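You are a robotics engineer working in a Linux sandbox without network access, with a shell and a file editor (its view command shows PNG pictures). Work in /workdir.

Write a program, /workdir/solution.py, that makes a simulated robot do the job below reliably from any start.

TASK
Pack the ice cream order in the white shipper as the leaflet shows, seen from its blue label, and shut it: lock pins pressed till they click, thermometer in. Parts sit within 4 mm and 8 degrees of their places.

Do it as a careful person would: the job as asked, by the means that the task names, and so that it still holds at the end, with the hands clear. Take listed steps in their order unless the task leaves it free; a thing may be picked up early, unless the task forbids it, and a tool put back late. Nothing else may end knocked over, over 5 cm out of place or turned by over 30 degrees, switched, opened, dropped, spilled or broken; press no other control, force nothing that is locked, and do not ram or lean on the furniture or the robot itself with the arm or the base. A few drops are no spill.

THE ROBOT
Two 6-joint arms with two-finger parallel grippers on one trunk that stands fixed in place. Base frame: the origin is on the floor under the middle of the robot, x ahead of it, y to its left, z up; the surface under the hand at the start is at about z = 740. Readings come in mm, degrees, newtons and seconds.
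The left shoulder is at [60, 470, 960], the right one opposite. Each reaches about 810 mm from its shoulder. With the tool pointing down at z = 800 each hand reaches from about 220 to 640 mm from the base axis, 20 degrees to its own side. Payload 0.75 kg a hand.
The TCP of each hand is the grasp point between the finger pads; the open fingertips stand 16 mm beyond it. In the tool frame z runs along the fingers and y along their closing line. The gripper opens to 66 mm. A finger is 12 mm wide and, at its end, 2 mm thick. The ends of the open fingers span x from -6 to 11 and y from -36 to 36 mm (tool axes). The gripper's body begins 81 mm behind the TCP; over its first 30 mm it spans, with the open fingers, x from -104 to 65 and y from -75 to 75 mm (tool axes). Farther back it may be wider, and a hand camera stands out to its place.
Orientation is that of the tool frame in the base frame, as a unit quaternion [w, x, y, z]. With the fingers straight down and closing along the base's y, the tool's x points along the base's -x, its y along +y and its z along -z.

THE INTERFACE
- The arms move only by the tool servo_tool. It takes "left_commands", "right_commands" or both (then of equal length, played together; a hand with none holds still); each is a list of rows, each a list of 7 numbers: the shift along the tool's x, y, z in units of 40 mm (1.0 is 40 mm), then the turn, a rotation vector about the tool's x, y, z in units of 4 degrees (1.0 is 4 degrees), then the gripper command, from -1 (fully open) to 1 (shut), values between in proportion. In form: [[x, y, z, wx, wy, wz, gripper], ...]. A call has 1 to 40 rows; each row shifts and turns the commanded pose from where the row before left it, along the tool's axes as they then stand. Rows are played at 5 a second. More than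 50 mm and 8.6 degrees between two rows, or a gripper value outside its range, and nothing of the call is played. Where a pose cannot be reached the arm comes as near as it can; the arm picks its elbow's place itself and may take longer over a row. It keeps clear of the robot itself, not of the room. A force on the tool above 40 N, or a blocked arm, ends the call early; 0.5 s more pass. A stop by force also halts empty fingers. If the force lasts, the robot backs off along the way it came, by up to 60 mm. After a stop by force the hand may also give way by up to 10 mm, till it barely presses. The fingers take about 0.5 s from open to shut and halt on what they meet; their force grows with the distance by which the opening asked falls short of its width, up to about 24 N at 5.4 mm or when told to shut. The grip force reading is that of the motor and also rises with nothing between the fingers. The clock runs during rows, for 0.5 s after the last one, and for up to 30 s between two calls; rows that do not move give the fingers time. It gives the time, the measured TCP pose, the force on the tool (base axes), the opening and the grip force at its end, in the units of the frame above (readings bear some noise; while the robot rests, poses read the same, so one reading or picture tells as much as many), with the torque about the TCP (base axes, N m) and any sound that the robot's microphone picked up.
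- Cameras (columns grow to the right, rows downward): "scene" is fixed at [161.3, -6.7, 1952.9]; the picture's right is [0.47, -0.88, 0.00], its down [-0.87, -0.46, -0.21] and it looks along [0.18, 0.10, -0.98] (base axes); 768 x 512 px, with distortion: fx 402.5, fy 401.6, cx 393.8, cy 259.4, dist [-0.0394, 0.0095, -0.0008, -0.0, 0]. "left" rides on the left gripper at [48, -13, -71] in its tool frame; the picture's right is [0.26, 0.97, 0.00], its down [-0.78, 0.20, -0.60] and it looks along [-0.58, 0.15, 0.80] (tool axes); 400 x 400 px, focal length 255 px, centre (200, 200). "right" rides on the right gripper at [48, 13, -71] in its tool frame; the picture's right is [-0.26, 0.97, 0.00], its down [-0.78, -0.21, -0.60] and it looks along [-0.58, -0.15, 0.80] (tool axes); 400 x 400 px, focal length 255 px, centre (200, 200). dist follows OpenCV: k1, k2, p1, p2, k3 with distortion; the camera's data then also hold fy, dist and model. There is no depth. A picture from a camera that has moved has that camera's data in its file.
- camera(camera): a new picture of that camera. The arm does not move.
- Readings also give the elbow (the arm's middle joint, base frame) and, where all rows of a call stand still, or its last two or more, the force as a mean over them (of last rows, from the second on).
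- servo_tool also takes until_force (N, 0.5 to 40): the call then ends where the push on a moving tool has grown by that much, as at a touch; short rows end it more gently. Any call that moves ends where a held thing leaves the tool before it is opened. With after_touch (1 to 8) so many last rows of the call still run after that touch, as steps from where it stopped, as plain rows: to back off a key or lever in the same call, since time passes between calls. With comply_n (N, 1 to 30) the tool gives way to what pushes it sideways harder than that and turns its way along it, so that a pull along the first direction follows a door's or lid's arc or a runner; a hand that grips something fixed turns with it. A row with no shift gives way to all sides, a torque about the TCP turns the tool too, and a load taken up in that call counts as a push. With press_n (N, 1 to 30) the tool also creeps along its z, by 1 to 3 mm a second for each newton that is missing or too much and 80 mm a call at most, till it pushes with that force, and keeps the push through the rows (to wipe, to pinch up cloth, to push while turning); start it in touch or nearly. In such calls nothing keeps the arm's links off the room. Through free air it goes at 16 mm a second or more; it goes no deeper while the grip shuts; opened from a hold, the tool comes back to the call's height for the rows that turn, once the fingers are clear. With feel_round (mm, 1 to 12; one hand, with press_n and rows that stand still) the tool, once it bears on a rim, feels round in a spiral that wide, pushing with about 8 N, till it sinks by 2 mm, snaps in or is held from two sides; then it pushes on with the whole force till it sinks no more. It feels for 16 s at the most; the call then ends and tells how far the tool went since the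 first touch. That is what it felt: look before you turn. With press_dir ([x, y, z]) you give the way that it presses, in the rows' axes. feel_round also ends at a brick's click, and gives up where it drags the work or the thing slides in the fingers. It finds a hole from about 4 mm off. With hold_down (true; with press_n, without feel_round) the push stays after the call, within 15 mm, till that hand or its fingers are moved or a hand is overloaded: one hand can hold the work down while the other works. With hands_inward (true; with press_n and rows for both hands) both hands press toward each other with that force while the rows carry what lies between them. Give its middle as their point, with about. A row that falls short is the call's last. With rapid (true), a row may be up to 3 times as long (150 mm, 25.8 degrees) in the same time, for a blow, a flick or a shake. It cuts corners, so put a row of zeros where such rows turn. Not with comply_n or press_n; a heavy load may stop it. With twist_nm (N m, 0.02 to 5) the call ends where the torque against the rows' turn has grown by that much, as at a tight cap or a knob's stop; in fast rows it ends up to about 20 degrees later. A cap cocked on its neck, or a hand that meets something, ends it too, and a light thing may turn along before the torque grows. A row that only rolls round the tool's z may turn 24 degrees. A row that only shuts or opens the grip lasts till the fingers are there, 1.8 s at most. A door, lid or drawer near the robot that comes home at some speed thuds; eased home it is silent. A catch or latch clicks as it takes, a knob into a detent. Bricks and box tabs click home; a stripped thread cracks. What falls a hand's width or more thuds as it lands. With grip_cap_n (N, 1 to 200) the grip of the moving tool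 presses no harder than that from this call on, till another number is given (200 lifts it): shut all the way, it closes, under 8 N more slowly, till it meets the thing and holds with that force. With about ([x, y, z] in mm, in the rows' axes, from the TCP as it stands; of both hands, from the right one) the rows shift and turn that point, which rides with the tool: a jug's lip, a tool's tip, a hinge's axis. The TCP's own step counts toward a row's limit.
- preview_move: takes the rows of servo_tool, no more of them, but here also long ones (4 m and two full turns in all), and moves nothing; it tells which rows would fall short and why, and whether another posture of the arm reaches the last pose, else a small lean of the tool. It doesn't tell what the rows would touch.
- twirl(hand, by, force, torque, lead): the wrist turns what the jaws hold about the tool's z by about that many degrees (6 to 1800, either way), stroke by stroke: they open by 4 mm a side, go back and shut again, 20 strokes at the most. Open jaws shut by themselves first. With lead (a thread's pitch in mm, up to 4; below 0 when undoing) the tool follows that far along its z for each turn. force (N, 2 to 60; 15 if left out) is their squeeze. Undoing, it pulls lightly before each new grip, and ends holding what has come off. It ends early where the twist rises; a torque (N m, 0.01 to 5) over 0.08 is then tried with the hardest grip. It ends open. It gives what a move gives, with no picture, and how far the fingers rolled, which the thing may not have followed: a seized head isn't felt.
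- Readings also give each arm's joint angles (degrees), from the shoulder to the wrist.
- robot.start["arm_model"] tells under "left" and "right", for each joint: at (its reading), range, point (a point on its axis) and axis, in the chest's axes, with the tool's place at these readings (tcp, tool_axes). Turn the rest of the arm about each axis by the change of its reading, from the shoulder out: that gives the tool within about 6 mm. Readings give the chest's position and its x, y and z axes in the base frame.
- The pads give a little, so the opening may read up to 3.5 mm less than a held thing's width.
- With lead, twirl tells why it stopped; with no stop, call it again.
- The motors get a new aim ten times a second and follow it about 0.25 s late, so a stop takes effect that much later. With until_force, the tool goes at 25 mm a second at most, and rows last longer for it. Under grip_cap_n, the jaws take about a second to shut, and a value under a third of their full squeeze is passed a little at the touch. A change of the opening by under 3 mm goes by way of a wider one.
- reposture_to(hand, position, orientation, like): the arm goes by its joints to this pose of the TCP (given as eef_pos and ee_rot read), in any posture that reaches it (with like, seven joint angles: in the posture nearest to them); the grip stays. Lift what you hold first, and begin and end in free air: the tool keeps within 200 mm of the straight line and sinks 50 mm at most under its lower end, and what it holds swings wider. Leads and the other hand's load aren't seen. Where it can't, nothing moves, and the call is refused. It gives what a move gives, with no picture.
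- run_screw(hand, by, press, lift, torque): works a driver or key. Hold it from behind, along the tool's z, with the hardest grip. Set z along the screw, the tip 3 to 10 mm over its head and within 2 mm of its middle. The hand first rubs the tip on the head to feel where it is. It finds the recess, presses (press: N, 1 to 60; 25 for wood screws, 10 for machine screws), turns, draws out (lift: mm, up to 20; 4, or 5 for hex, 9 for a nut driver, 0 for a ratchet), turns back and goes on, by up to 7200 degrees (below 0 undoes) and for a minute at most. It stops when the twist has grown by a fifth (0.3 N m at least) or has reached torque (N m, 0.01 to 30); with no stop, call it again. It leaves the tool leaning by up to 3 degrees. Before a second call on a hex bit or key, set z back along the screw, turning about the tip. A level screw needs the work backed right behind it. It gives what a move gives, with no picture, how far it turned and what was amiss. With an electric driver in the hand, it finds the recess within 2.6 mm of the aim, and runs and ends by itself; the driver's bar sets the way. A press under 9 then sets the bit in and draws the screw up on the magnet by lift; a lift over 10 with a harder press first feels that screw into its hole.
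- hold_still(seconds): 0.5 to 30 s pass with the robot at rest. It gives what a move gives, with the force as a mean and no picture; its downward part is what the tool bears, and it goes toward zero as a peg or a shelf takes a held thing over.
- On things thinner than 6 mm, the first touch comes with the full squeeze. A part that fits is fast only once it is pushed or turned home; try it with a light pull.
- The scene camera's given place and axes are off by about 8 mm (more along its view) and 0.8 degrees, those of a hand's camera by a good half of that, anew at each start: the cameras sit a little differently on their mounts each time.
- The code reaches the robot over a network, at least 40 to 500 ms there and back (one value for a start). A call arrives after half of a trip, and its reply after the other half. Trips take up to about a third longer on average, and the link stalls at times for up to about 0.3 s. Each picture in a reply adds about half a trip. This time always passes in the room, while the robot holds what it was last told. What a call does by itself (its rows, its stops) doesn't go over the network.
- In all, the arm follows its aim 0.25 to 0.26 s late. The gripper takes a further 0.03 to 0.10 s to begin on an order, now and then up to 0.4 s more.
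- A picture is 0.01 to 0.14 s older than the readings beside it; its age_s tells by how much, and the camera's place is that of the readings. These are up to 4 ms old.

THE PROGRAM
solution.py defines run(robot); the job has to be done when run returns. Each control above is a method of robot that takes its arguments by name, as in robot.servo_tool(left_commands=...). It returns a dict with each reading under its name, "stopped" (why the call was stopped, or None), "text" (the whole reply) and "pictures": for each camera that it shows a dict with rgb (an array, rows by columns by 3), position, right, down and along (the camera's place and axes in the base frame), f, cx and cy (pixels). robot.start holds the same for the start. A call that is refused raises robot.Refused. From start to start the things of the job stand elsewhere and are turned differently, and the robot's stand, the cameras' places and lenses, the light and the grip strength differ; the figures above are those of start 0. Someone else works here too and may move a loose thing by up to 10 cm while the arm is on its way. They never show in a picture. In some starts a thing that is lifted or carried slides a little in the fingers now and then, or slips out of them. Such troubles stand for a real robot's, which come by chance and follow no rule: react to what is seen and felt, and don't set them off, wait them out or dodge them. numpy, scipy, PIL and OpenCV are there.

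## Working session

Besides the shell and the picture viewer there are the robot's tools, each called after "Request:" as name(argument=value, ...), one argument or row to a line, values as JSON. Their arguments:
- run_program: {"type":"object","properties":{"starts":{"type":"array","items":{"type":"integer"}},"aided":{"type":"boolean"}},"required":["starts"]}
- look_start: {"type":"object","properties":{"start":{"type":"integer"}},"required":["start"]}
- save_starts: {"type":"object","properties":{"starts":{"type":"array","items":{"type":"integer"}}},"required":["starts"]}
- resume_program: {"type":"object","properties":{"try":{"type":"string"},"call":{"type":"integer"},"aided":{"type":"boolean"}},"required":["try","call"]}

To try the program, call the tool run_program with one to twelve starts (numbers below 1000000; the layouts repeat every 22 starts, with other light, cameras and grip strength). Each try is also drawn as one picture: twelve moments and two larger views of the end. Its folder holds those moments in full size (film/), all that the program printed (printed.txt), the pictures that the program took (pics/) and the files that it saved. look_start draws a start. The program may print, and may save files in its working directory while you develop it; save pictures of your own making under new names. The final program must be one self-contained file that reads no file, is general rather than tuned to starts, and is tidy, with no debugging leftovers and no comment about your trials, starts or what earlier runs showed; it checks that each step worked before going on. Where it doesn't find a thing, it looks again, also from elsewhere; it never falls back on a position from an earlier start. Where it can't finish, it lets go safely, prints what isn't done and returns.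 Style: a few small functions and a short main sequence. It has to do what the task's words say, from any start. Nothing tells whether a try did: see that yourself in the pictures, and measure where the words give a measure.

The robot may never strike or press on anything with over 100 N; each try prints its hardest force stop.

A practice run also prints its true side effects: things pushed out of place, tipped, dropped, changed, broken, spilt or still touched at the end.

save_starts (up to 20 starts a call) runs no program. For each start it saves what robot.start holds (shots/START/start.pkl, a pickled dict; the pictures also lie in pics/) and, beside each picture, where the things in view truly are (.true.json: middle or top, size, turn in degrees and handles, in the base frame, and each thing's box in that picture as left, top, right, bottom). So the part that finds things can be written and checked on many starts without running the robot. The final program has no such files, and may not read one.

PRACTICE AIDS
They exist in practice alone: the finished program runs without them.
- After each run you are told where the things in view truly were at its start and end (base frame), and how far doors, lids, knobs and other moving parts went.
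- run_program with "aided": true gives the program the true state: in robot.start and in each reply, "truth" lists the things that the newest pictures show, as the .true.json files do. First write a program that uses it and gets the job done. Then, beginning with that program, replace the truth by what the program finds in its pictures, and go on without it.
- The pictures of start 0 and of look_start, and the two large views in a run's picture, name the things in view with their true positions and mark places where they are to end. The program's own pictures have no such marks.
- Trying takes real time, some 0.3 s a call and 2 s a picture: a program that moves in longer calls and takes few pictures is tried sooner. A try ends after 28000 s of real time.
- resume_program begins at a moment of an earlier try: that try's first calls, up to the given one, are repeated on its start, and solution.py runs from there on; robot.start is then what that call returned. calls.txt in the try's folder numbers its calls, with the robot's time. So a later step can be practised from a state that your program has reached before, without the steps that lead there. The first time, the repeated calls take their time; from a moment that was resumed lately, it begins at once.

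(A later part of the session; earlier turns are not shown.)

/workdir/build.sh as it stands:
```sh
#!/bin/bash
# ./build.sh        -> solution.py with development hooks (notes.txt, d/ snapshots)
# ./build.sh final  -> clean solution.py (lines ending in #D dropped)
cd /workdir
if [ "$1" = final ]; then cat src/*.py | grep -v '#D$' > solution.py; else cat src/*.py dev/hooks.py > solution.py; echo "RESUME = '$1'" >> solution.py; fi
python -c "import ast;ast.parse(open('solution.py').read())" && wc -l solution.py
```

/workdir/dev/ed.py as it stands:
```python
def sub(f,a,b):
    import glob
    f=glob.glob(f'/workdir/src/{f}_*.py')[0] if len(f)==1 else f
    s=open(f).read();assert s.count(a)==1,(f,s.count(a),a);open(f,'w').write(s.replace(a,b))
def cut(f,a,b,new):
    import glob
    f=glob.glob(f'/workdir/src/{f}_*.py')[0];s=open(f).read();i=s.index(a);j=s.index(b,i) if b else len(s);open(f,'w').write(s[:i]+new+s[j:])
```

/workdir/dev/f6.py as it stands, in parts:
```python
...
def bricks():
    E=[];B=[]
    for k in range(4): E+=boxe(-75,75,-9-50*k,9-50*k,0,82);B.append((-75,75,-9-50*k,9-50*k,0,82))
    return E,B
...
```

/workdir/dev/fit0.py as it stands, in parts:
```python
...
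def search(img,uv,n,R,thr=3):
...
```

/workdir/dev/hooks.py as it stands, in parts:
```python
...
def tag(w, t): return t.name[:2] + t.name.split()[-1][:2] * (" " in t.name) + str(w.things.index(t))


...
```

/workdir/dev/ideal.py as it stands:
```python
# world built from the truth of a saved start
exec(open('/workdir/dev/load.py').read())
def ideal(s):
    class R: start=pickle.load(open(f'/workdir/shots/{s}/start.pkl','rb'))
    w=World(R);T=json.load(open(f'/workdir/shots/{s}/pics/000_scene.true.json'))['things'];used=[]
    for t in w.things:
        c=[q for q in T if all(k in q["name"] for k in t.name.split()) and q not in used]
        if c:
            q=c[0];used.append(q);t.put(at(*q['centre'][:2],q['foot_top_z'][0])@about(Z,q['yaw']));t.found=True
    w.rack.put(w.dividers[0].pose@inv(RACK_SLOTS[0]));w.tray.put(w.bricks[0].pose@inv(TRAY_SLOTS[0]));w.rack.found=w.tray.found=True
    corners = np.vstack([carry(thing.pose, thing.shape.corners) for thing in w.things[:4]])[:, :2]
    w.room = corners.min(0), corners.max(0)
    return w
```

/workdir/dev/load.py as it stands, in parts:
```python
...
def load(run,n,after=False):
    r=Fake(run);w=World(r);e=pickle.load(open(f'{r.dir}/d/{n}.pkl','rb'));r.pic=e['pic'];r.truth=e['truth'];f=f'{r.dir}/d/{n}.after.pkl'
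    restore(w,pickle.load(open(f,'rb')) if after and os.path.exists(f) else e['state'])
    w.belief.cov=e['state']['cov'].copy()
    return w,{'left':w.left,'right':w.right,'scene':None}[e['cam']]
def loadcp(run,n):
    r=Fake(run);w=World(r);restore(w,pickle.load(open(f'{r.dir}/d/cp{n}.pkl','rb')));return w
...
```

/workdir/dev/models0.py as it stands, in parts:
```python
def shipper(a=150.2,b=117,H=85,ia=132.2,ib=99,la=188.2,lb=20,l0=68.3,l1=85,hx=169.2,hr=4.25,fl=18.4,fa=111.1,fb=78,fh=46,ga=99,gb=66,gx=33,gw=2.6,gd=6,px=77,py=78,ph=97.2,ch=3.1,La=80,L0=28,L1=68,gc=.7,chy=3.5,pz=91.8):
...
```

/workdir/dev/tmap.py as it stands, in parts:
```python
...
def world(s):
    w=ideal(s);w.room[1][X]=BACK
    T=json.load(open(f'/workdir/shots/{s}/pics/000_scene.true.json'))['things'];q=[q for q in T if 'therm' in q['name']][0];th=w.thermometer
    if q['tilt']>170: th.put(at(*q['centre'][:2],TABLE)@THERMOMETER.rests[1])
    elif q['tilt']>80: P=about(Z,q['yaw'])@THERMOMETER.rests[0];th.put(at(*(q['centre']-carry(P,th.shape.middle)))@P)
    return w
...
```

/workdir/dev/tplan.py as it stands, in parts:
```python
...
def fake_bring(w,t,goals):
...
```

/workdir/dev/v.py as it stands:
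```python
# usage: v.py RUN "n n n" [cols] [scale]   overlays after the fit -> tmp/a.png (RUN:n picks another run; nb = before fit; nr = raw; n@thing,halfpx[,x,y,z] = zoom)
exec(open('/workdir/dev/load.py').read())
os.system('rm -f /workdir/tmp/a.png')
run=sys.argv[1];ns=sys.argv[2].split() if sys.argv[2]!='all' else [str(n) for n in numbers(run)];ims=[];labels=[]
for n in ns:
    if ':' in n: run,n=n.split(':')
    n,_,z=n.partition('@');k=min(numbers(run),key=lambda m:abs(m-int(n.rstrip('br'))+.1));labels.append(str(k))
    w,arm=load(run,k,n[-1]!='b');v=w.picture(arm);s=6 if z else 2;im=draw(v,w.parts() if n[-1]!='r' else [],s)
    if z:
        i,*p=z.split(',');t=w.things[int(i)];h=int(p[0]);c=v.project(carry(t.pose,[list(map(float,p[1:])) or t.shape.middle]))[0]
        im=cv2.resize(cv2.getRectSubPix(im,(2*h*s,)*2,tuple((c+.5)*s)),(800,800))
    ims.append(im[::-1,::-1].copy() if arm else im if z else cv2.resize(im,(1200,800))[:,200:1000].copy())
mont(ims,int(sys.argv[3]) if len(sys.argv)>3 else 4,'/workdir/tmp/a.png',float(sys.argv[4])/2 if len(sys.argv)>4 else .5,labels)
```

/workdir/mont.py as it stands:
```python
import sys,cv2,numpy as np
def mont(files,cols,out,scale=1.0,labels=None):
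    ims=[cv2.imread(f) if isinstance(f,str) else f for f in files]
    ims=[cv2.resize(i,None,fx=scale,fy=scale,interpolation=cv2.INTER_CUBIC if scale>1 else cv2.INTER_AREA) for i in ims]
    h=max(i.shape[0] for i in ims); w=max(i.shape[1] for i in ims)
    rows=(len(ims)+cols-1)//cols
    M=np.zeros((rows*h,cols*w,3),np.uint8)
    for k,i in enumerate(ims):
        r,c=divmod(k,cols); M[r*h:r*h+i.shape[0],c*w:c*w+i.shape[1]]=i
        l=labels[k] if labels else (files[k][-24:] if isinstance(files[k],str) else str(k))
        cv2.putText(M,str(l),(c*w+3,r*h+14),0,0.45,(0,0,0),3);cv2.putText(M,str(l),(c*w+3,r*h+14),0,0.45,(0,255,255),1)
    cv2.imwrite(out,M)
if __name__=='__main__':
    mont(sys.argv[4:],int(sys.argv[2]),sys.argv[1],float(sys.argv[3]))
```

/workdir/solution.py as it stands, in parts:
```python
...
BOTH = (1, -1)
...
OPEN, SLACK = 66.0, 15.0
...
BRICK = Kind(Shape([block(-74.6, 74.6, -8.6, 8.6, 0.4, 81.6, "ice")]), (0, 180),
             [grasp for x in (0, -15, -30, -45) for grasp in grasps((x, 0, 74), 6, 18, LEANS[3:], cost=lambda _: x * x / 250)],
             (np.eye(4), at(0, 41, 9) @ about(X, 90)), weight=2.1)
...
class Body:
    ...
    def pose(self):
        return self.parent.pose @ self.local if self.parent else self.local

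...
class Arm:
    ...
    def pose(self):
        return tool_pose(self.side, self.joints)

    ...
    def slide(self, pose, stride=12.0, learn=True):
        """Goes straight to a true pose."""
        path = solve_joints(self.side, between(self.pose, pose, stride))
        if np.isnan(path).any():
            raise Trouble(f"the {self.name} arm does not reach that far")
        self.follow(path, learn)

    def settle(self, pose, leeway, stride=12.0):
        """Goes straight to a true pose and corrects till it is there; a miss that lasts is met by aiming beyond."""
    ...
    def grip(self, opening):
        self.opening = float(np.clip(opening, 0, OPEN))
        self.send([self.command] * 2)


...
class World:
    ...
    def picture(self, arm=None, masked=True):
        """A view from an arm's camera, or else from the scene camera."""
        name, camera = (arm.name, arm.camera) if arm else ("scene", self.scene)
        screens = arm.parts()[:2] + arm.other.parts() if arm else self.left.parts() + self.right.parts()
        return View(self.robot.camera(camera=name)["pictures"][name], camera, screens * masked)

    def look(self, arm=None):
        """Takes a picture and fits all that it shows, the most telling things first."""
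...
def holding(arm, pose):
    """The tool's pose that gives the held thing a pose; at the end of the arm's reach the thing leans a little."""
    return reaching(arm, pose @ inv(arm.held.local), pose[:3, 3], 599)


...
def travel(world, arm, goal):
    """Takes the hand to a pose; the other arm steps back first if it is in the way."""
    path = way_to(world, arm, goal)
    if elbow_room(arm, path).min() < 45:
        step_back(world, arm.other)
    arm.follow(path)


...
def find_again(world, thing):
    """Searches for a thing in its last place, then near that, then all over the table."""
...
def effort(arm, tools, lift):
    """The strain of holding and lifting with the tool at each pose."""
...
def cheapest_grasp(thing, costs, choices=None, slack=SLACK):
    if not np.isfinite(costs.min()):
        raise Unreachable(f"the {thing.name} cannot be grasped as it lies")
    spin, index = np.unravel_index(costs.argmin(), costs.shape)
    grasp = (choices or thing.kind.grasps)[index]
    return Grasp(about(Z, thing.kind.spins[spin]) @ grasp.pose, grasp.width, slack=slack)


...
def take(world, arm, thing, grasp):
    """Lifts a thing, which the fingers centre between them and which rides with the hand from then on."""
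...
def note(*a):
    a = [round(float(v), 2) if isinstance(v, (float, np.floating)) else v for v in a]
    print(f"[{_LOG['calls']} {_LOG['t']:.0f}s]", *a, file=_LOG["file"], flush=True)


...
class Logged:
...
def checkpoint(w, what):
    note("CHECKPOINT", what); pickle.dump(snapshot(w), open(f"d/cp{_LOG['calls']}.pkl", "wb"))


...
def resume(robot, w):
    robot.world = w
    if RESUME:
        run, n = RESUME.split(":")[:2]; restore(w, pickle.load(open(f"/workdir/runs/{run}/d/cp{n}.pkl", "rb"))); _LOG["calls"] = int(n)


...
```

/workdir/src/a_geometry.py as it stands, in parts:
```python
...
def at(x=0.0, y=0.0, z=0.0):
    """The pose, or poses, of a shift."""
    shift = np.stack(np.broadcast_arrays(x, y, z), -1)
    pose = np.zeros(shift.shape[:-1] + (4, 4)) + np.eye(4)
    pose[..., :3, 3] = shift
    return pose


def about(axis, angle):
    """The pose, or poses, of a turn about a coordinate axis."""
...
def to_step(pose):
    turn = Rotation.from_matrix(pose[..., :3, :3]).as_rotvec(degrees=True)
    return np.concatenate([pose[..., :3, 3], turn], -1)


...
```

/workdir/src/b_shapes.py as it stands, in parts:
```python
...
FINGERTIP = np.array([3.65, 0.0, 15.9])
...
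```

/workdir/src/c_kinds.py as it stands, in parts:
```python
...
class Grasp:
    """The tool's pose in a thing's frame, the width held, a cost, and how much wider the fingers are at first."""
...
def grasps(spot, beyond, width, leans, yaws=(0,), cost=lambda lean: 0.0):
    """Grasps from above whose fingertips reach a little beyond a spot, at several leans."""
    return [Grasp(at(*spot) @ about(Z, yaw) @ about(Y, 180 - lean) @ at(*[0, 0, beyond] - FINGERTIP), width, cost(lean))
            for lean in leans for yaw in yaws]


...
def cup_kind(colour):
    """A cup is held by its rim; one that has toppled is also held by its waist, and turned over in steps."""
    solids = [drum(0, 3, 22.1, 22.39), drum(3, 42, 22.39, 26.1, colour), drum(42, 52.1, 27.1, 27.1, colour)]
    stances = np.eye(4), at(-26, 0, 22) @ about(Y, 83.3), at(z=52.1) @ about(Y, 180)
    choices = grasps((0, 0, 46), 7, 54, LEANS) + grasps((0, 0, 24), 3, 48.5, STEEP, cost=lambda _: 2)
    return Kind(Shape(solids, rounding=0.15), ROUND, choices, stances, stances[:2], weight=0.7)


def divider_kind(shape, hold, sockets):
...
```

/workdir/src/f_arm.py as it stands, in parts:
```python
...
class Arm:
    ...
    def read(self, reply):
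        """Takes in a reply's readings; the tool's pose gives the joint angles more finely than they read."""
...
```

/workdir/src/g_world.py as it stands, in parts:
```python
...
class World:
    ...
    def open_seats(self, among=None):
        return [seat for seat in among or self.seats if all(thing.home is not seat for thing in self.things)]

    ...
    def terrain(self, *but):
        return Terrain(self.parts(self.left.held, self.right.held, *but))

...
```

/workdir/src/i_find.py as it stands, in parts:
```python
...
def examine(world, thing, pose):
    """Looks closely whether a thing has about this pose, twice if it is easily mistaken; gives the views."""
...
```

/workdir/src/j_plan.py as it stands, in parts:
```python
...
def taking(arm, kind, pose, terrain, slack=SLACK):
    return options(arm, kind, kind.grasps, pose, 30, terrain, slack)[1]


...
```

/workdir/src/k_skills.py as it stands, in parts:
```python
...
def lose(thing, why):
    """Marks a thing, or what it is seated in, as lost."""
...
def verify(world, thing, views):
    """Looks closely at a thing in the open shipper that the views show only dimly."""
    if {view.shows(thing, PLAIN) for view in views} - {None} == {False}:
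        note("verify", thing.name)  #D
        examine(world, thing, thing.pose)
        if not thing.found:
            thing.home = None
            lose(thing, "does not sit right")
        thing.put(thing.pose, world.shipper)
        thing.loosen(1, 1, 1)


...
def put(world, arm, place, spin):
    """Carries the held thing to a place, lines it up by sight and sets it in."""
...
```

```bash
cd /workdir; python - <<'E'
import sys; sys.path.insert(0,'dev')
from ed import *
sub('k','''        examine(world, thing, thing.pose)
        if not thing.found:
            thing.home = None
            lose(thing, "does not sit right")
        thing.put(thing.pose, world.shipper)
''','''        home, thing.home = thing.home, None
        examine(world, thing, thing.pose)
        if not thing.found:
            lose(thing, "does not sit right")
        thing.home = home
        thing.put(thing.pose, world.shipper)
''')
E
./build.sh; cat dev/load.py dev/trecover.py | head -80; cat dev/drops.py | head -70; grep -n "cannot be grasped" runs/036_*/notes.txt | cut -c1-140 | head -30; sed -n '/^def finger_points/,/^$/p;/^FINGERTIP/p;/^PALM_POINTS/,+3p' src/b_shapes.py
```

```text
2330 solution.py
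import glob,sys,pickle,time,json,os
sys.path.insert(0,'/workdir')
from mont import mont
for _f in sorted(glob.glob('/workdir/src/*.py')): exec(compile(open(_f).read(),_f,'exec'))
np.set_printoptions(precision=2,suppress=True,linewidth=170)
def draw(view,items,s=2,screens=()):
    im=cv2.resize(np.clip(view.image[:,:,::-1],0,255).astype(np.uint8),None,fx=s,fy=s,interpolation=cv2.INTER_CUBIC)
    c,_=cv2.findContours(cv2.resize(view.clear.astype(np.uint8),None,fx=s,fy=s),cv2.RETR_LIST,cv2.CHAIN_APPROX_NONE);cv2.drawContours(im,c,-1,(0,255,255),1)
    for k,(shape,pose,*col) in enumerate(items):
        m=Marks(view,shape,pose,[(a[0],a[1]) for j,a in enumerate(items) if j!=k],2000)
        for u in view.project(carry(pose,m.points[:m.count])): cv2.circle(im,tuple(np.round(((u+.5)*s-.5)*16).astype(int)),12 if s<3 else 30,col[0] if col else (0,255,0) if shape is PIN.shape else (0,0,255),-1,cv2.LINE_AA,4)
    return im
exec(open('/workdir/dev/hooks.py').read())
class Fake:
    def __init__(s,run):
        s.dir=glob.glob(f'/workdir/runs/{run}')[0];s.start=pickle.load(open(s.dir+'/d/start.pkl','rb'));s.truth=s.start.get('truth')
    def camera(s,camera): return {'pictures':{camera:s.pic}}
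def seen(w,view): print(" ".join(f"{tag(w, t)}:{s * 100:.0f}" for t, s in view.shares.items() if s is not None))
def load(run,n,after=False):
    r=Fake(run);w=World(r);e=pickle.load(open(f'{r.dir}/d/{n}.pkl','rb'));r.pic=e['pic'];r.truth=e['truth'];f=f'{r.dir}/d/{n}.after.pkl'
    restore(w,pickle.load(open(f,'rb')) if after and os.path.exists(f) else e['state'])
    w.belief.cov=e['state']['cov'].copy()
    return w,{'left':w.left,'right':w.right,'scene':None}[e['cam']]
def loadcp(run,n):
    r=Fake(run);w=World(r);restore(w,pickle.load(open(f'{r.dir}/d/cp{n}.pkl','rb')));return w
def numbers(run): return sorted(int(os.path.basename(f)[:-4]) for f in glob.glob(f'/workdir/runs/{run}/d/[0-9]*.pkl') if 'after' not in f)
def scatter(x,y,c,title,w=400,h=260):
    im=np.full((h,w,3),255,np.uint8);x=np.array(x,float);y=np.array(y,float);(x0,x1),(y0,y1)=(x.min(),x.max()),np.percentile(y,[0.3,99.7])
    for a,b,k in zip(x,y,c): cv2.circle(im,(int(40+(a-x0)/(x1-x0)*(w-50)),int(h-20-(b-y0)/(y1-y0)*(h-40))),2,(0,0,220) if k>0 else (220,0,0) if k<0 else (0,160,0),-1)
    for t,p in ((title,(60,12)),('%.1f'%y1,(0,24)),('%.1f'%y0,(0,h-20)),('%.1f'%((y0+y1)/2),(0,h//2)),('%.1f'%x0,(35,h-4)),('%.1f'%x1,(w-45,h-4))): cv2.putText(im,t,p,0,.42,(0,0,0))
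    return im
# plans the way home of things that fell
exec(open('/workdir/dev/tplan.py').read().split('for s in map')[0])
for run,n,i in (('030_start88',294,16),('030_start79',897,17)):
    w=loadcp(run,n);t=w.things[i];t0=time.time();print(run,fake_bring(w,t,[s for s in w.open_seats() if s.kind is t.kind]),time.time()-t0)
for run,ns,i in (('030_start92',(381,383,385),15),('030_start94',(471,473,475),11),('030_start82',(531,533,535),14),('030_start82',(1372,1374,1376),19)):
    views=[]
    for n in ns: w,arm=load(run,n,True);views.append(w.picture(arm))
    t=w.things[i];t.found=False;l=t.middle[:2];t.put(candidates(w,t,views,(l-210,l+200))[0][1]);t.found=True
    t0=time.time();print(run,t.pose[2,2],fake_bring(w,t,[s for s in w.open_seats() if s.kind is t.kind]),time.time()-t0,flush=True)


# ---- forced drops (development only)
ODDS = {"cup": .33, "brick": .2, "lid": .3, "pin": .4, "thermometer": .4, "divider": 0.0}
_D = {"doom": None, "rng": None, "last": None, "fails": 0}
_take, _getattr, _advance = take, Logged.__getattr__, advance


def take(world, arm, thing, grasp):
    _take(world, arm, thing, grasp)
    _D["rng"] = _D["rng"] or np.random.default_rng(int(abs(world.scene.base[0, 3]) * 1000))
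    if _D["rng"].random() < ODDS[thing.name.split()[-1]] * (0.3 if _D["last"] is thing else 1):
        _D["doom"], _D["last"] = [arm, int(_D["rng"].choice([5, 6, 8, 9, 12, 13, 16, 19, 22, 26]))], thing


def _dropping(s, name):
    call = _getattr(s, name)
    def wrapped(**kw):
        if name != "servo_tool": _D["doom"] = None
        if _D["doom"] and _D["doom"][0].name + "_commands" in kw:
            (arm, k), (key,) = _D["doom"], kw; rows = kw[key]; _D["doom"] = None; k = min(k, len(rows) - 2)
            g = float(1 - 2 * min(arm.width + 7, OPEN) / OPEN)
            r = dict(call(**{key: rows[:k] + [row[:6] + [g] for row in rows[k:k + 2]] + [[0] * 6 + [g]] + [[0] * 6 + [1]] * 3}))
            note("FORCED", tag(s.world, arm.held), "row", k, "tcp", r[arm.name + "_eef_pos"]); r["stopped"] = "forced drop"
            return r
        return call(**kw)
    return wrapped


Logged.__getattr__ = _dropping
_find_again = find_again


def truth_of(world, t, near):
    c = [q for q in world.robot.truth or [] if all(k in q["name"] for k in t.name.split())]
    c = [q for q in c if not any(o is not t and o.found and o.kind is t.kind and norm(o.middle - q["centre"]) < 9 for o in world.things)]
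    return min(c, key=lambda q: norm(q["centre"] - near)) if c else None


def give_up(world, t):
    note("GIVEUP", tag(world, t))
    for seat in [seat for seat in world.open_seats() if seat.kind is t.kind][:1]:
        world.seats.remove(seat); world.steps = [[s for s in step if s is not seat] for step in world.steps]; world.steps = [s for s in world.steps if s]
    if not t.found: t.put(at(0, 0, -500))
    t.kind, t.found, t.gone, t.home = Kind(t.shape), True, True, None
    for group in (world.cups, world.pins):
        if t in group: group.remove(t)


def find_again(world, thing):
    if getattr(thing, "gone", 0): thing.misses = 0; return
    near = thing.middle
    try: _find_again(world, thing)
    finally:
        q = truth_of(world, thing, near)
        note("REFOUND" if thing.found else "NOTFOUND", tag(world, thing), thing.middle.round(), round(float(np.degrees(np.arccos(min(thing.pose[Z, Z], 1))))), "true", q and (q["centre"], q["tilt"], q["yaw"]))


def advance(world):
    if _LOG["t"] > 3300: finish(world); raise RuntimeError("dev stop")
    try: return _advance(world)
    except Trouble as e:
        if "not to be found" in str(e): give_up(world, next(t for t in world.things if not t.found))
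        if "cannot be grasped" in str(e):
            c = [t for t in world.things if t.name in str(e) and not t.home and not getattr(t, "gone", 0)]
            if c: give_up(world, c[0])
        raise
runs/036_start124/notes.txt:491:[599 1466s] MISHAP the pistachio cup cannot be grasped as it lies
runs/036_start124/notes.txt:680:[836 1933s] MISHAP the ice brick cannot be grasped as it lies
runs/036_start124/notes.txt:850:[991 2225s] MISHAP the lock pin cannot be grasped as it lies
runs/036_start125/notes.txt:690:[875 1877s] MISHAP the ice brick cannot be grasped as it lies
runs/036_start126/notes.txt:752:[956 2467s] MISHAP the pistachio cup cannot be grasped as it lies
runs/036_start127/notes.txt:940:[1014 2376s] MISHAP the chocolate cup cannot be grasped as it lies
runs/036_start127/notes.txt:952:[1019 2395s] MISHAP the chocolate cup cannot be grasped as it lies
runs/036_start127/notes.txt:986:[1025 2411s] MISHAP the strawberry cup cannot be grasped as it lies
runs/036_start128/notes.txt:562:[714 1543s] MISHAP the ice brick cannot be grasped as it lies
runs/036_start129/notes.txt:370:[451 1107s] MISHAP the strawberry cup cannot be grasped as it lies
runs/036_start129/notes.txt:377:[452 1107s] MISHAP the chocolate cup cannot be grasped as it lies
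runs/036_start131/notes.txt:825:[1015 2246s] MISHAP the ice brick cannot be grasped as it lies
runs/036_start131/notes.txt:832:[1016 2246s] MISHAP the ice brick cannot be grasped as it lies
FINGERTIP = np.array([3.65, 0.0, 15.9])
def finger_points(width, stroke=0.0):
    """Points on the fingers, and on the way of their tips as they shut by a stroke."""
    rings = np.array([finger_ring(s, back, width) for s in BOTH for back in (0, 3, 7, 12, 18, 26, 36, 48, 64, 85)]
                     + [finger_ring(s, 0, width - stroke / part) for s in BOTH for part in (1, 2)])
    return np.vstack([*rings, rings[:, :2].mean(1), rings[:, 2:].mean(1)])

PALM_POINTS = np.vstack([grid(np.linspace(-104, 65, 8), np.linspace(-75, 75, 7), [-81]), grid([52], [-15, 15], [-69]),
                         grid([-104, 65], np.linspace(-75, 75, 7), [-112]), grid([-45, 45], [-45, 0, 45], [-150, -190])])
LINKS = {1: Shape([block(-35, 85, -50, 50, 0, 335)]), 2: Shape([block(-35, 35, -45, 45, -30, 330)]),
         4: Shape([block(-35, 35, -40, 40, -30, 70)])}
```

```bash
cd /workdir; cat dev/tplan.py | head -40; for r in 124 125 126 128 129 131; do echo == $r; grep -n "FORCED\|REFOUND\|NOTFOUND\|GIVEUP\|MISHAP" runs/036_start$r/notes.txt | grep -v "forced drop" | cut -d: -f2- | cut -c1-150 | grep -B6 GIVEUP | head -24; done; sed -n '/^def finger_ring/,/^$/p' src/b_shapes.py
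```

```text
# plans the whole job on ideal worlds
exec(open('/workdir/dev/ideal.py').read())
def note(*a): pass
def fake_bring(w,t,goals):
    out=''
    for k in range(5):
        try: arm,g,stops=plan(w,t,goals)
        except Trouble as e: return out+'FAIL'
        c0=taking(arm,t.kind,t.pose,w.terrain(t)).min()
        t.put(arm.pose@inv(g.pose),arm);arm.held,arm.grasp=t,g
        try: p,spin=cheapest_stop(w,arm,stops)
        except Trouble: arm.held=None;t.put(goals[0].pose);return out+'FAIL2'
        c=leaving(arm,[g],p,w.terrain()).min();arm.held=None;t.put(p.pose@spin,p.host)
        out+='%s%.0f/%.0f'%(arm.name[0].upper(),c0,c)+('(%d,%s)'%(np.degrees(np.arctan2(g.pose[Z,X]*-1,-g.pose[Z,Z])),'H' if p.host else round(p.pose[Z,Z])))*(t.kind is THERMOMETER)
        if p in goals: return out
    return out+'LOOP'
for s in map(int,sys.argv[1:] or range(22)):
    t0=time.time();w=ideal(s);w.room[1][X]=BACK;print(s,end=' ')
    T=json.load(open(f'/workdir/shots/{s}/pics/000_scene.true.json'))['things'];q=[q for q in T if 'therm' in q['name']][0];th=w.thermometer
    if q['tilt']>170: th.put(at(*q['centre'][:2],TABLE)@THERMOMETER.rests[1])
    elif q['tilt']>80: P=about(Z,q['yaw'])@THERMOMETER.rests[0];th.put(at(*(q['centre']-carry(P,th.shape.middle)))@P)
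    for p,k in zip(w.pins,PIN.sockets):
        if not p.found: p.put(w.rack.pose@k);p.found=True
    while w.open_seats():
        seats=next(filter(None,map(w.open_seats,w.steps)))
        if not w.berth:
            for k in range(3):
                small=[t for t in w.cups+w.pins+[th] if t.found];r=drag_route(w,small)
                if r:
                    w.reserved=[(SHIPPER.shape,p) for p in r]+[(LID.shape,r[-1]@at(z=85))];sw=Terrain(w.reserved);shut=Terrain(w.reserved[-1:])
                    for t in small:
                        if sw.height(carry(t.pose,t.shape.corners),10).max()>TABLE or t not in w.cups and not handy(w,t.kind,t.pose,shut):
                            ter=Terrain(w.parts(t)+w.reserved);print('aside',tag(w,t),fake_bring(w,t,[p for p in free_places(w,t,w.arms) if handy(w,t.kind,p.pose,ter)]),end=' ')
                    w.reserved=[];w.shipper.put(r[-1]);print('drag',spot_of(r[-1]).round(),end=' ')
                else: break
            w.berth=1
        sp=[t for t in w.things if any(t.kind is seat.kind for seat in seats) and not t.home]
        for t in sorted(sp,key=lambda t:abs(t.middle-w.shipper.middle)[Y]):
            G=[k for k in seats if k.kind is t.kind]
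            if not t.found: break
== 124
[243 581s] FORCED picu16 row 19 tcp [602.9, 199.3, 903.2]
[259 634s] REFOUND picu16 [545. 218. 784.] 175 true ([545.0, 219.0, 784.0], 180, 48.0)
[270 664s] FORCED picu15 row 15 tcp [391.8, -38.7, 825.1]
[280 682s] REFOUND picu15 [392. -46. 773.] 0 true ([391.0, -45.0, 774.0], 0, -42.0)
[335 793s] FORCED stcu12 row 9 tcp [365.8, -126.7, 923.9]
[415 1118s] NOTFOUND stcu12 [ 369. -126.  782.] 1 true ([306.0, -231.0, 26.0], 180, -168.0)
[415 1118s] GIVEUP stcu12
[415 1118s] MISHAP the strawberry cup is not to be found
[599 1466s] GIVEUP picu16
[599 1466s] MISHAP the pistachio cup cannot be grasped as it lies
[757 1776s] FORCED icbr9 row 26 tcp [483.6, 269.3, 970.3]
[773 1818s] REFOUND icbr9 [399. 260. 767.] 89 true ([398.0, 262.0, 767.0], 90, 96.0)
[836 1933s] GIVEUP icbr9
[836 1933s] MISHAP the ice brick cannot be grasped as it lies
[926 2094s] FORCED lopi17 row 12 tcp [419.7, 183.1, 939.4]
[942 2137s] REFOUND lopi17 [400. 163. 758.] 91 true ([397.0, 165.0, 758.0], 91, -72.0)
[991 2225s] GIVEUP lopi17
== 125
[508 1121s] FORCED chcu13 row 19 tcp [606.8, 273.8, 913.0]
[524 1168s] REFOUND chcu13 [590. 204. 825.] 61 true ([589.0, 204.0, 825.0], 61, -175.0)
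[687 1478s] FORCED icbr8 row 16 tcp [422.8, -75.5, 890.5]
[705 1528s] REFOUND icbr8 [456. -78. 789.] 0 true ([458.0, -78.0, 789.0], 0, 62.0)
[859 1835s] FORCED icbr10 row 26 tcp [660.8, 312.9, 975.9]
[875 1877s] REFOUND icbr10 [734. 305. 751.] 90 true ([733.0, 306.0, 749.0], 90, 100.0)
[875 1877s] GIVEUP icbr10
== 126
[73 249s] FORCED lopi18 row 8 tcp [296.9, -77.3, 862.5]
[158 617s] NOTFOUND lopi18 [293. -74. 773.] 3 true None
[158 617s] GIVEUP lopi18
--
[668 1819s] FORCED chcu13 row 9 tcp [354.2, -154.4, 923.5]
[685 1874s] REFOUND chcu13 [ 350. -202.  773.] 82 true ([357.0, -199.0, 773.0], 83, -158.0)
[702 1922s] FORCED chcu13 row 26 tcp [342.4, 282.3, 936.4]
[712 1942s] REFOUND chcu13 [311. 289. 766.] 0 true ([316.0, 291.0, 766.0], 0, 100.0)
[765 2056s] FORCED stcu12 row 9 tcp [404.1, -280.4, 847.1]
[781 2103s] REFOUND stcu12 [ 415. -316.  773.] 83 true ([425.0, -312.0, 773.0], 83, 171.0)
[956 2467s] GIVEUP picu15
== 128
[698 1501s] FORCED icbr10 row 22 tcp [648.0, 226.2, 968.2]
[714 1543s] REFOUND icbr10 [580. 263. 820.] 90 true ([587.0, 260.0, 819.0], 90, 54.0)
[714 1543s] GIVEUP icbr10
== 129
[283 671s] FORCED stcu12 row 6 tcp [385.5, -131.9, 920.6]
[293 693s] REFOUND stcu12 [ 390. -137.  774.] 1 true ([380.0, -135.0, 774.0], 0, 41.0)
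[368 850s] FORCED stcu11 row 19 tcp [533.6, 276.4, 916.3]
[394 992s] REFOUND stcu11 [542. 211. 784.] 83 true ([602.0, 282.0, 784.0], 0, 79.0)
[451 1107s] GIVEUP stcu11
[451 1107s] MISHAP the strawberry cup cannot be grasped as it lies
[452 1107s] GIVEUP chcu13
== 131
[938 2056s] REFOUND icbr9 [ 563. -180.  789.] 1 true ([556.0, -185.0, 789.0], 0, -1.0)
[948 2081s] FORCED icbr9 row 9 tcp [454.1, -145.4, 877.2]
[964 2123s] REFOUND icbr9 [ 465. -164.  765.] 88 true ([459.0, -168.0, 765.0], 91, -14.0)
[968 2134s] REFOUND icbr10 [ 562. -234.  789.] 5 true ([555.0, -239.0, 790.0], 7, -1.0)
[999 2201s] FORCED icbr10 row 9 tcp [381.0, -105.1, 955.1]
[1015 2246s] REFOUND icbr10 [ 363. -149.  769.] 107 true ([358.0, -152.0, 767.0], 73, -100.0)
[1015 2246s] GIVEUP icbr9
[1015 2246s] MISHAP the ice brick cannot be grasped as it lies
[1016 2246s] GIVEUP icbr10
def finger_ring(s, back, width):
    """A finger's cross-section, so far back from its tip, in the tool's frame."""
    far, near = -1.31 - 0.359 * back, 8.62 + 0.204 * back
    inner, outer = s * (width / 2 - 0.05 + 0.1 * back), s * (width / 2 + 1.53 + 0.435 * back)
    return [(x, y, FINGERTIP[Z] - back) for x, y in ((far, inner), (near, inner), (near, outer), (far, outer))]
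```

```bash
cd /workdir; grep -n "picu15 \[" runs/036_start126/notes.txt | cut -c1-150 | head; grep "^\[39[0-4] " runs/036_start129/notes.txt | cut -c1-170 | head; python dev/v.py 036_start129 "392 394" 2 1.5
```

```text
261:[330 995s] REFOUND picu15 [495.  22. 783.] 83 true ([502.0, 27.0, 783.0], 83, 100.0)
[390 957s] look L sh0:92 dira2:60 stcu11:59 shdi6:45! lodi4:97 chcu14:88 stcu12:96 icbr7:83 brtr3:93 picu16:96 icbr8:100 icbr9:98 icbr10:98 picu15:80 lopi17:95 shdi5:93
[390 957s] candidates strawberry cup (0.73, array([542., 211., 783.]), 83) (0.51, array([541., 209., 788.]), 4) (0.51, array([530., 213., 824.]), 154) [376, 378, 380, 390
[392 986s] look L sh0:91 chcu14:91 shdi6:36! stcu11:98 lodi4:94 brtr3:87 dira2:46! icbr7:82 shdi5:78 icbr8:96 icbr9:97 icbr10:95 picu15:69 chcu13:63 picu16:95 stcu12:100
[394 992s] look L sh0:82 lodi4:94 stcu11:98 shdi5:94 chcu14:94 shdi6:29! picu16:97 stcu12:93
[394 992s] REFOUND stcu11 [542. 211. 784.] 83 true ([602.0, 282.0, 784.0], 0, 79.0)
[394 992s] CHECKPOINT strawberry cup
[394 992s] misfit strawberry cup 65.25 82.76
[394 992s] plan strawberry cup left inf start inf 1
[394 992s] CHECKPOINT chocolate cup
[394 992s] misfit chocolate cup 524.1 0.37
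```

View /workdir/tmp/a.png

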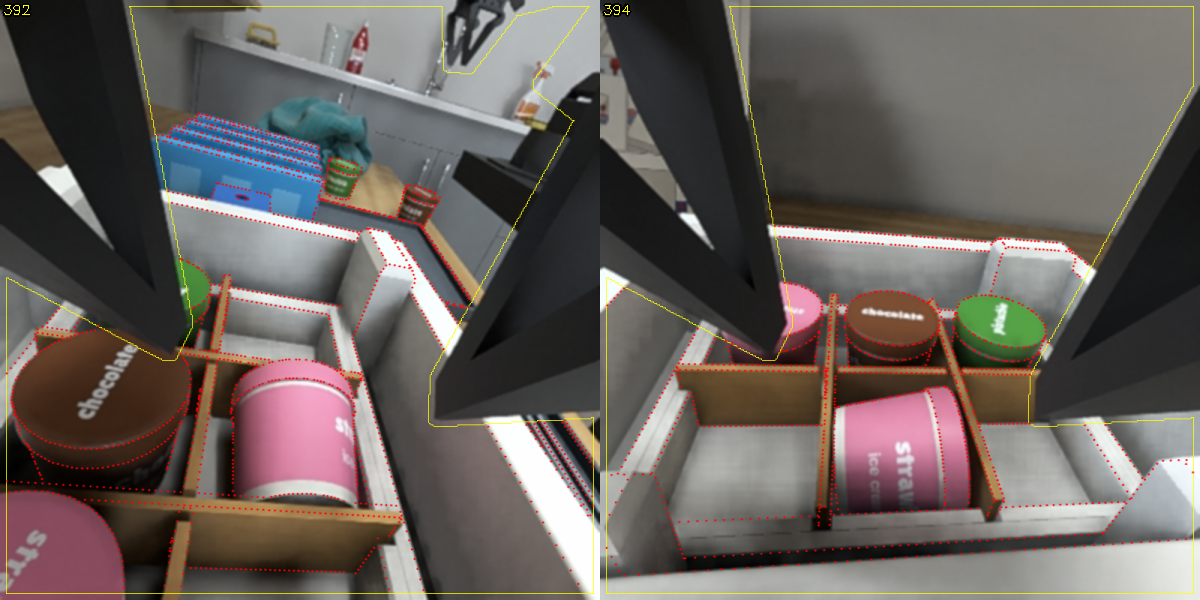

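```bash
cd /workdir; python - <<'E'
import sys; sys.path.insert(0,'dev')
from ed import *
sub('c','''    """A cup is held by its rim; one that has toppled is also held by its waist, and turned over in steps."""''','''    """A cup is held by its rim; one that has toppled also by its waist, foot or ends, and is turned over in steps."""''')
sub('c','''STEEP, cost=lambda _: 2)
''','''STEEP, cost=lambda _: 2)
    choices += grasps((0, 0, 6), 4, 46, (-160, -140, 140, 160, 180), cost=lambda _: 4)
    choices.append(Grasp(at(z=26) @ about(X, 90) @ at(*[0, 0, -17] - FINGERTIP), 52, 8))
''')
E
cat > tmp/t19.py <<'E'
exec(open('/workdir/dev/tplan.py').read().split('for s in map')[0])
for run,n,i in (('036_start124',259,16),('036_start126',330,15),('036_start129',394,11),('036_start124',942,17)):
    w=loadcp(run,n);t=w.things[i];t0=time.time()
    ter=w.terrain(t)
    for a in w.arms: print(a.name,taking(a,t.kind,t.pose,ter).min(0)[12:],taking(a,t.kind,t.pose,ter,7.5).min(0)[12:])
    print(run,to_step(inv(w.shipper.pose)@t.pose),fake_bring(w,t,[s for s in w.open_seats() if s.kind is t.kind]),time.time()-t0)
E
python tmp/t19.py 2>&1 | head -40
```

```text
left [ inf  inf  inf  inf  inf  inf  inf  inf  inf  inf  inf  inf  inf 2.58 5.59  inf 2.54 2.03  inf] [ inf  inf  inf  inf  inf  inf  inf  inf  inf  inf  inf  inf  inf 2.58 4.54  inf 2.54 2.03  inf]
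right [inf inf inf inf inf inf inf inf inf inf inf inf inf inf inf inf inf inf inf] [inf inf inf inf inf inf inf inf inf inf inf inf inf inf inf inf inf inf inf]
036_start124 [  62.8   -31.94   70.26  -65.69 -163.42   -5.08] FAIL 2.69687557220459
left [ inf  inf  inf  inf  inf  inf  inf  inf  inf  inf  inf  inf  inf  inf  inf  inf  inf  inf 5.03] [ inf  inf  inf  inf  inf  inf  inf  inf  inf  inf  inf  inf  inf  inf  inf  inf  inf  inf 4.33]
right [inf inf inf inf inf inf inf inf inf inf inf inf inf inf inf inf inf inf inf] [inf inf inf inf inf inf inf inf inf inf inf inf inf inf inf inf inf inf inf]
036_start126 [ 57.36 -57.49  39.6  -21.22 101.98 112.39] L5/0L1/5 2.967174530029297
left [  inf   inf   inf   inf   inf   inf   inf   inf   inf   inf   inf   inf   inf   inf   inf   inf   inf   inf 13.28] [  inf   inf   inf   inf   inf   inf   inf   inf   inf   inf   inf   inf   inf   inf   inf   inf   inf   inf 13.28]
right [inf inf inf inf inf inf inf inf inf inf inf inf inf inf inf inf inf inf inf] [inf inf inf inf inf inf inf inf inf inf inf inf inf inf inf inf inf inf inf]
036_start129 [-27.27 -38.46  40.59  30.4   78.75  34.99] L13/1R1/3L0/2 4.635430335998535
left [inf inf inf inf inf inf inf inf inf inf inf inf inf inf inf inf inf] [inf inf inf inf inf inf inf inf inf inf inf inf inf inf inf inf inf]
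right [inf inf inf inf inf inf inf inf inf inf inf inf inf inf inf inf inf] [inf inf inf inf inf inf inf inf inf inf inf inf inf inf inf inf inf]
036_start124 [ 105.21 -205.9    18.56  -79.62   62.17   75.44] FAIL 0.1763322353363037
```

```bash
cd /workdir; python - <<'E'
import sys; sys.path.insert(0,'dev')
from ed import *
sub('c','choices, stances, stances[:2], weight=0.7)','choices, stances, stances, weight=0.7)')
E
python tmp/t19.py 2>&1 | grep 036; python dev/v.py 036_start124 "940 942 771 773" 2 1.4
```

```text
036_start124 [  62.8   -31.94   70.26  -65.69 -163.42   -5.08] L2/0L2/4R1/3L1/2 8.719187498092651
036_start126 [ 57.36 -57.49  39.6  -21.22 101.98 112.39] L5/0L1/5 3.322852373123169
036_start129 [-27.27 -38.46  40.59  30.4   78.75  34.99] L13/1R1/3L0/2 4.4491517543792725
036_start124 [ 105.21 -205.9    18.56  -79.62   62.17   75.44] FAIL 0.17964768409729004
```

View /workdir/tmp/a.png

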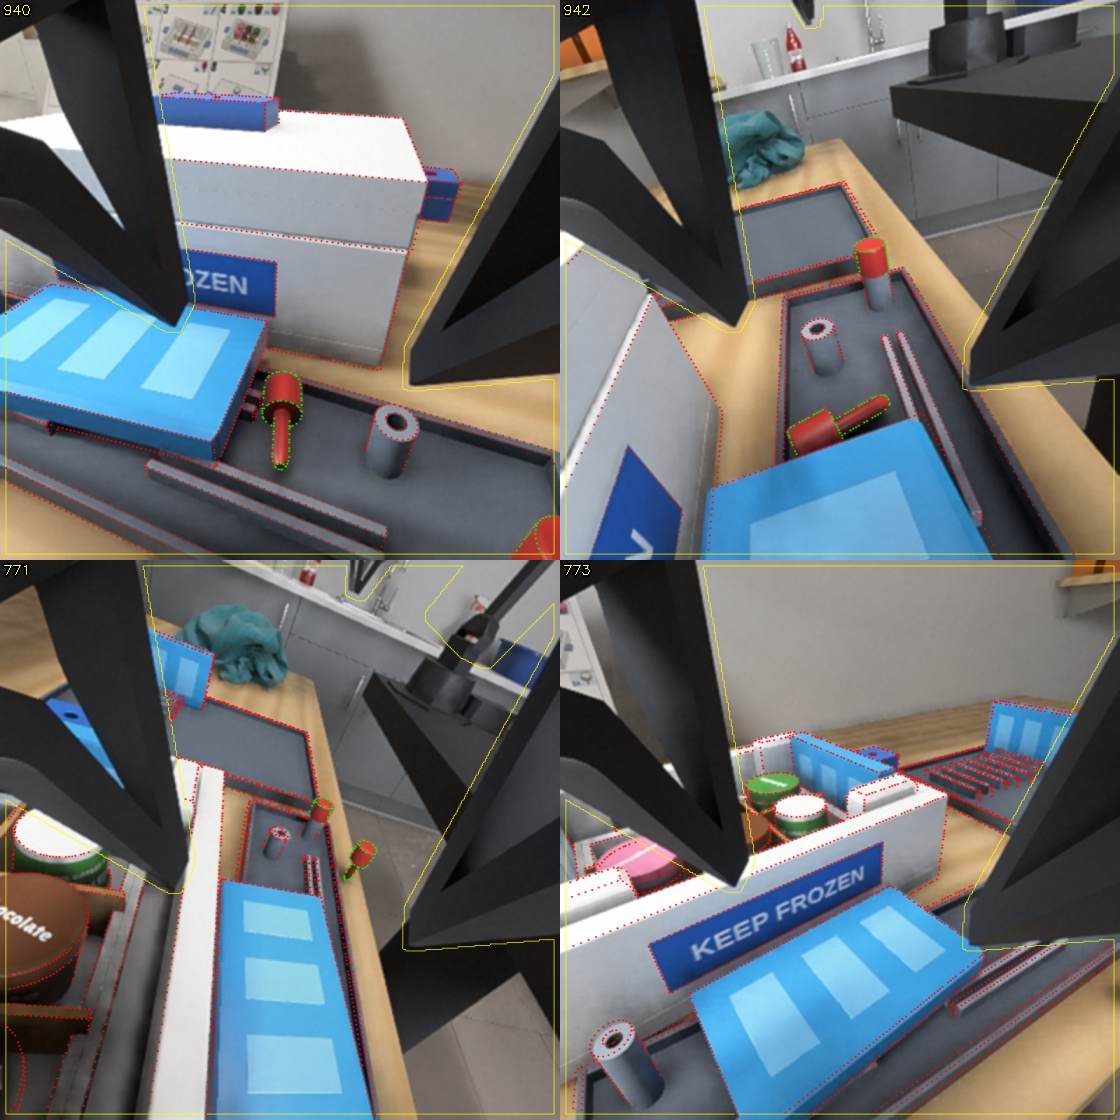

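```bash
cd /workdir; grep -n "CHECKPOINT\|furniture" runs/035_start110/notes.txt | head -7; cat > tmp/t20.py <<'E'
exec(open('/workdir/dev/load.py').read())
import re
n=int(re.search(r'\[(\d+) \d+s\] CHECKPOINT',open('/workdir/runs/035_start110/notes.txt').read()).group(1));print(n)
w=loadcp('035_start110',n)
for t in w.things: print(tag(w,t),to_step(t.pose).round())
h=w.terrain().grown[0].T[::-1,::-1]
cv2.imwrite('/workdir/tmp/a.png',cv2.resize(np.clip(h.astype(int)*2+(h>0)*50,0,255).astype(np.uint8),None,fx=.5,fy=.5))
E
python tmp/t20.py
```

```text
1:[5 11s] furniture lid True [475.25 586.84 740.     0.     0.    90.4 ]
2:[5 11s] furniture shipper True [541.46 180.96 740.     0.     0.    88.82]
3:[5 11s] furniture divider rack True [317.74 179.55 740.    -0.     0.   -89.54]
4:[5 11s] furniture brick tray True [ 450.23 -155.89  740.     -0.     -0.      0.21]
48:[63 189s] CHECKPOINT lock pin
69:[96 247s] CHECKPOINT lock pin
73:[96 247s] CHECKPOINT drag
63
sh0 [552. 171. 740.   0.  -0. -91.]
li1 [489. 575. 740.   0.  -0.  90.]
dira2 [330. 171. 740.   0.   0. -90.]
brtr3 [ 462. -165.  740.   -0.   -0.   -0.]
lodi4 [352. 191. 748.   0.   0. -90.]
shdi5 [310. 269. 748.   0.   0. -90.]
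shdi6 [310. 112. 748.   0.   0. -90.]
icbr7 [545. -90. 748.  -0.  -0.   0.]
icbr8 [ 545. -140.  748.   -0.   -0.    0.]
icbr9 [ 545. -190.  748.   -0.   -0.    0.]
icbr10 [ 545. -240.  748.   -0.   -0.    0.]
stcu11 [ 494. -360.  740.    1.    1.   -1.]
stcu12 [ 380. -211.  747.    1.   -0.   23.]
chcu13 [401. -77. 748.   1.   1. -13.]
chcu14 [ 293. -306.  739.    1.    0.  -14.]
picu15 [ 387. -346.  739.    1.    0.    3.]
picu16 [323. -92. 748.  -1.  -0.  19.]
lopi17 [385.  59. 739.  -1.   0. -10.]
lopi18 [270.  86. 739.  -3.  -0.  14.]
th19 [354. 322. 749.  -2.  -0. -93.]
```

View /workdir/tmp/a.png

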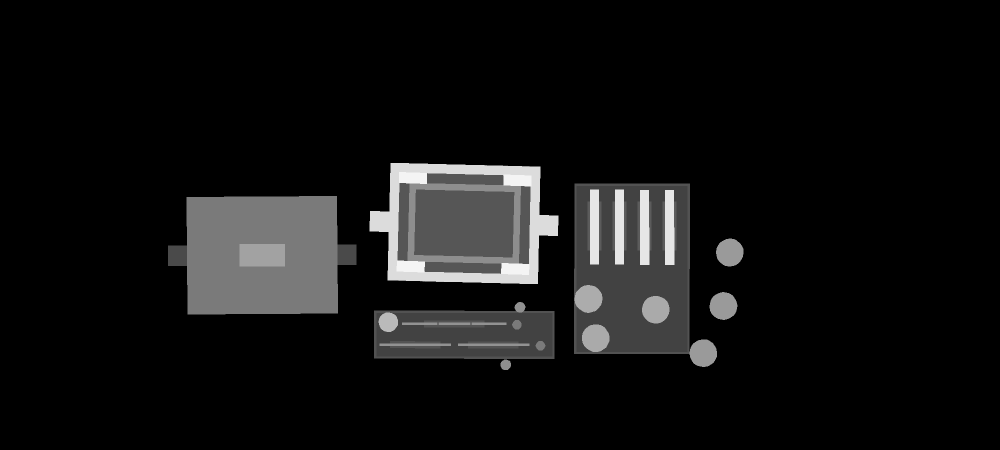

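```bash
cd /workdir; cat > dev/e_flat.py <<'E'


def tr(world, name="brick"):
    b = world.bricks[3]
    c = [q for q in world.robot.truth if name in q["name"] and "tray" not in q["name"]]
    q = min(c, key=lambda q: q["centre"][1]); return q["centre"], q["tilt"], q["yaw"]


def pinch(world, arm, b, yaw0):
    flat = b.pose @ inv(BRICK.stances[1])
    if flat[Z, Z] < 0: flat = flat @ at(z=18) @ about(X, 180)
    tools = [flat @ g.pose for sx in BOTH for sy in BOTH for g in grasps((sx * (75 - 10), sy * (41 - 10), 4), 0, 46, (0,), (np.degrees(np.arctan2(sy, sx)) + yaw0,))]
    tool = min(tools, key=lambda t: effort(arm, t[None], 100)[0])
    arm.opening = OPEN
    travel(world, arm, at(z=50) @ tool); world.look(arm); arm.settle(tool, 1.2, 8)
    arm.grip(56); arm.grip(0); note("pinched", arm.width); world.look(arm); note(tr(world))
    for k in range(8):
        arm.slide(at(z=20) @ arm.pose, 5); world.picture(arm); note("lift", arm.width, arm.pose[:3, 3], tr(world))
        if arm.width < 5: break
    arm.grip(OPEN)


def run(robot):
    robot = Logged(robot); world = World(robot); resume(robot, world)
    arm, b = world.right, world.bricks[3]
    if b.pose[Z, Z] > 0.9:
        take(world, arm, b, cheapest_grasp(b, taking(arm, BRICK, b.pose, world.terrain(b))))
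        goal = at(470, -480, 752) @ about(X, 35)
        travel(world, arm, holding(arm, at(z=30) @ goal)); arm.slide(holding(arm, goal)); arm.grip(OPEN)
        arm.held = None; b.put(at(470, -525, 740) @ BRICK.stances[1]); arm.slide(at(z=80) @ arm.pose)
        find_again(world, b); checkpoint(world, "flat"); note(to_step(b.pose), tr(world))
    for yaw0 in (0, 180):
        pinch(world, arm, b, yaw0)
        arm.slide(at(z=60) @ arm.pose); find_again(world, b); note(to_step(b.pose), tr(world))
E
./build.sh 035_start110:63 && cat dev/e_flat.py >> solution.py
```

```text
2332 solution.py
```

Request:
resume_program(
  try="035_start110",
  call=63,
  aided=true,
)

```text
start 110: the program ran to its end; ended at 493 s after 97 calls; force stops 0; side effects: none; picture: runs/037_start110/film.png
truly, at the start (base frame, mm): insulated shipper middle [557.0, 171.0, 788.0], turned -91.0 degrees; shipper lid middle [493.0, 574.0, 768.0], turned -90.0 degrees; slim ice brick middle [549.0, -90.0, 789.0], turned 0.0 degrees; slim ice brick middle [549.0, -140.0, 789.0], turned 0.0 degrees; slim ice brick middle [549.0, -190.0, 789.0], turned 0.0 degrees; slim ice brick middle [549.0, -240.0, 789.0], turned 0.0 degrees; strawberry ice cream cup middle [334.0, -208.0, 774.0], turned -112.0 degrees; strawberry ice cream cup middle [498.0, -360.0, 766.0], turned 93.0 degrees; chocolate ice cream cup middle [298.0, -307.0, 766.0], turned 148.0 degrees; chocolate ice cream cup middle [406.0, -78.0, 774.0], turned 87.0 degrees; pistachio ice cream cup middle [328.0, -93.0, 774.0], turned -99.0 degrees; pistachio ice cream cup middle [392.0, -347.0, 766.0], turned -18.0 degrees; long card divider middle [356.0, 190.0, 768.0], turned -90.0 degrees; short card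 divider middle [314.0, 268.0, 768.0], turned -90.0 degrees; short card divider middle [314.0, 112.0, 768.0], turned -90.0 degrees; dial thermometer middle [359.0, 322.0, 778.0], turned -90.0 degrees
truly, at the end (base frame, mm): insulated shipper middle [557.0, 171.0, 788.0], turned -91.0 degrees; shipper lid middle [493.0, 574.0, 768.0], turned -90.0 degrees; slim ice brick middle [549.0, -90.0, 789.0], turned 0.0 degrees; slim ice brick middle [549.0, -140.0, 789.0], turned 0.0 degrees; slim ice brick middle [549.0, -190.0, 789.0], turned 0.0 degrees; slim ice brick middle [502.0, -452.0, 752.0], turned -30.0 degrees; strawberry ice cream cup middle [384.0, -212.0, 774.0], turned -109.0 degrees; strawberry ice cream cup middle [498.0, -360.0, 766.0], turned 93.0 degrees; chocolate ice cream cup middle [298.0, -307.0, 766.0], turned 148.0 degrees; chocolate ice cream cup middle [406.0, -78.0, 774.0], turned 87.0 degrees; pistachio ice cream cup middle [328.0, -93.0, 774.0], turned -99.0 degrees; pistachio ice cream cup middle [392.0, -347.0, 766.0], turned -18.0 degrees; long card divider middle [356.0, 190.0, 768.0], turned -90.0 degrees; short card divider middle [314.0, 268.0, 768.0], turned -90.0 degrees; short card divider middle [314.0, 112.0, 768.0], turned -90.0 degrees; dial thermometer middle [359.0, 322.0, 778.0], turned -90.0 degrees
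```

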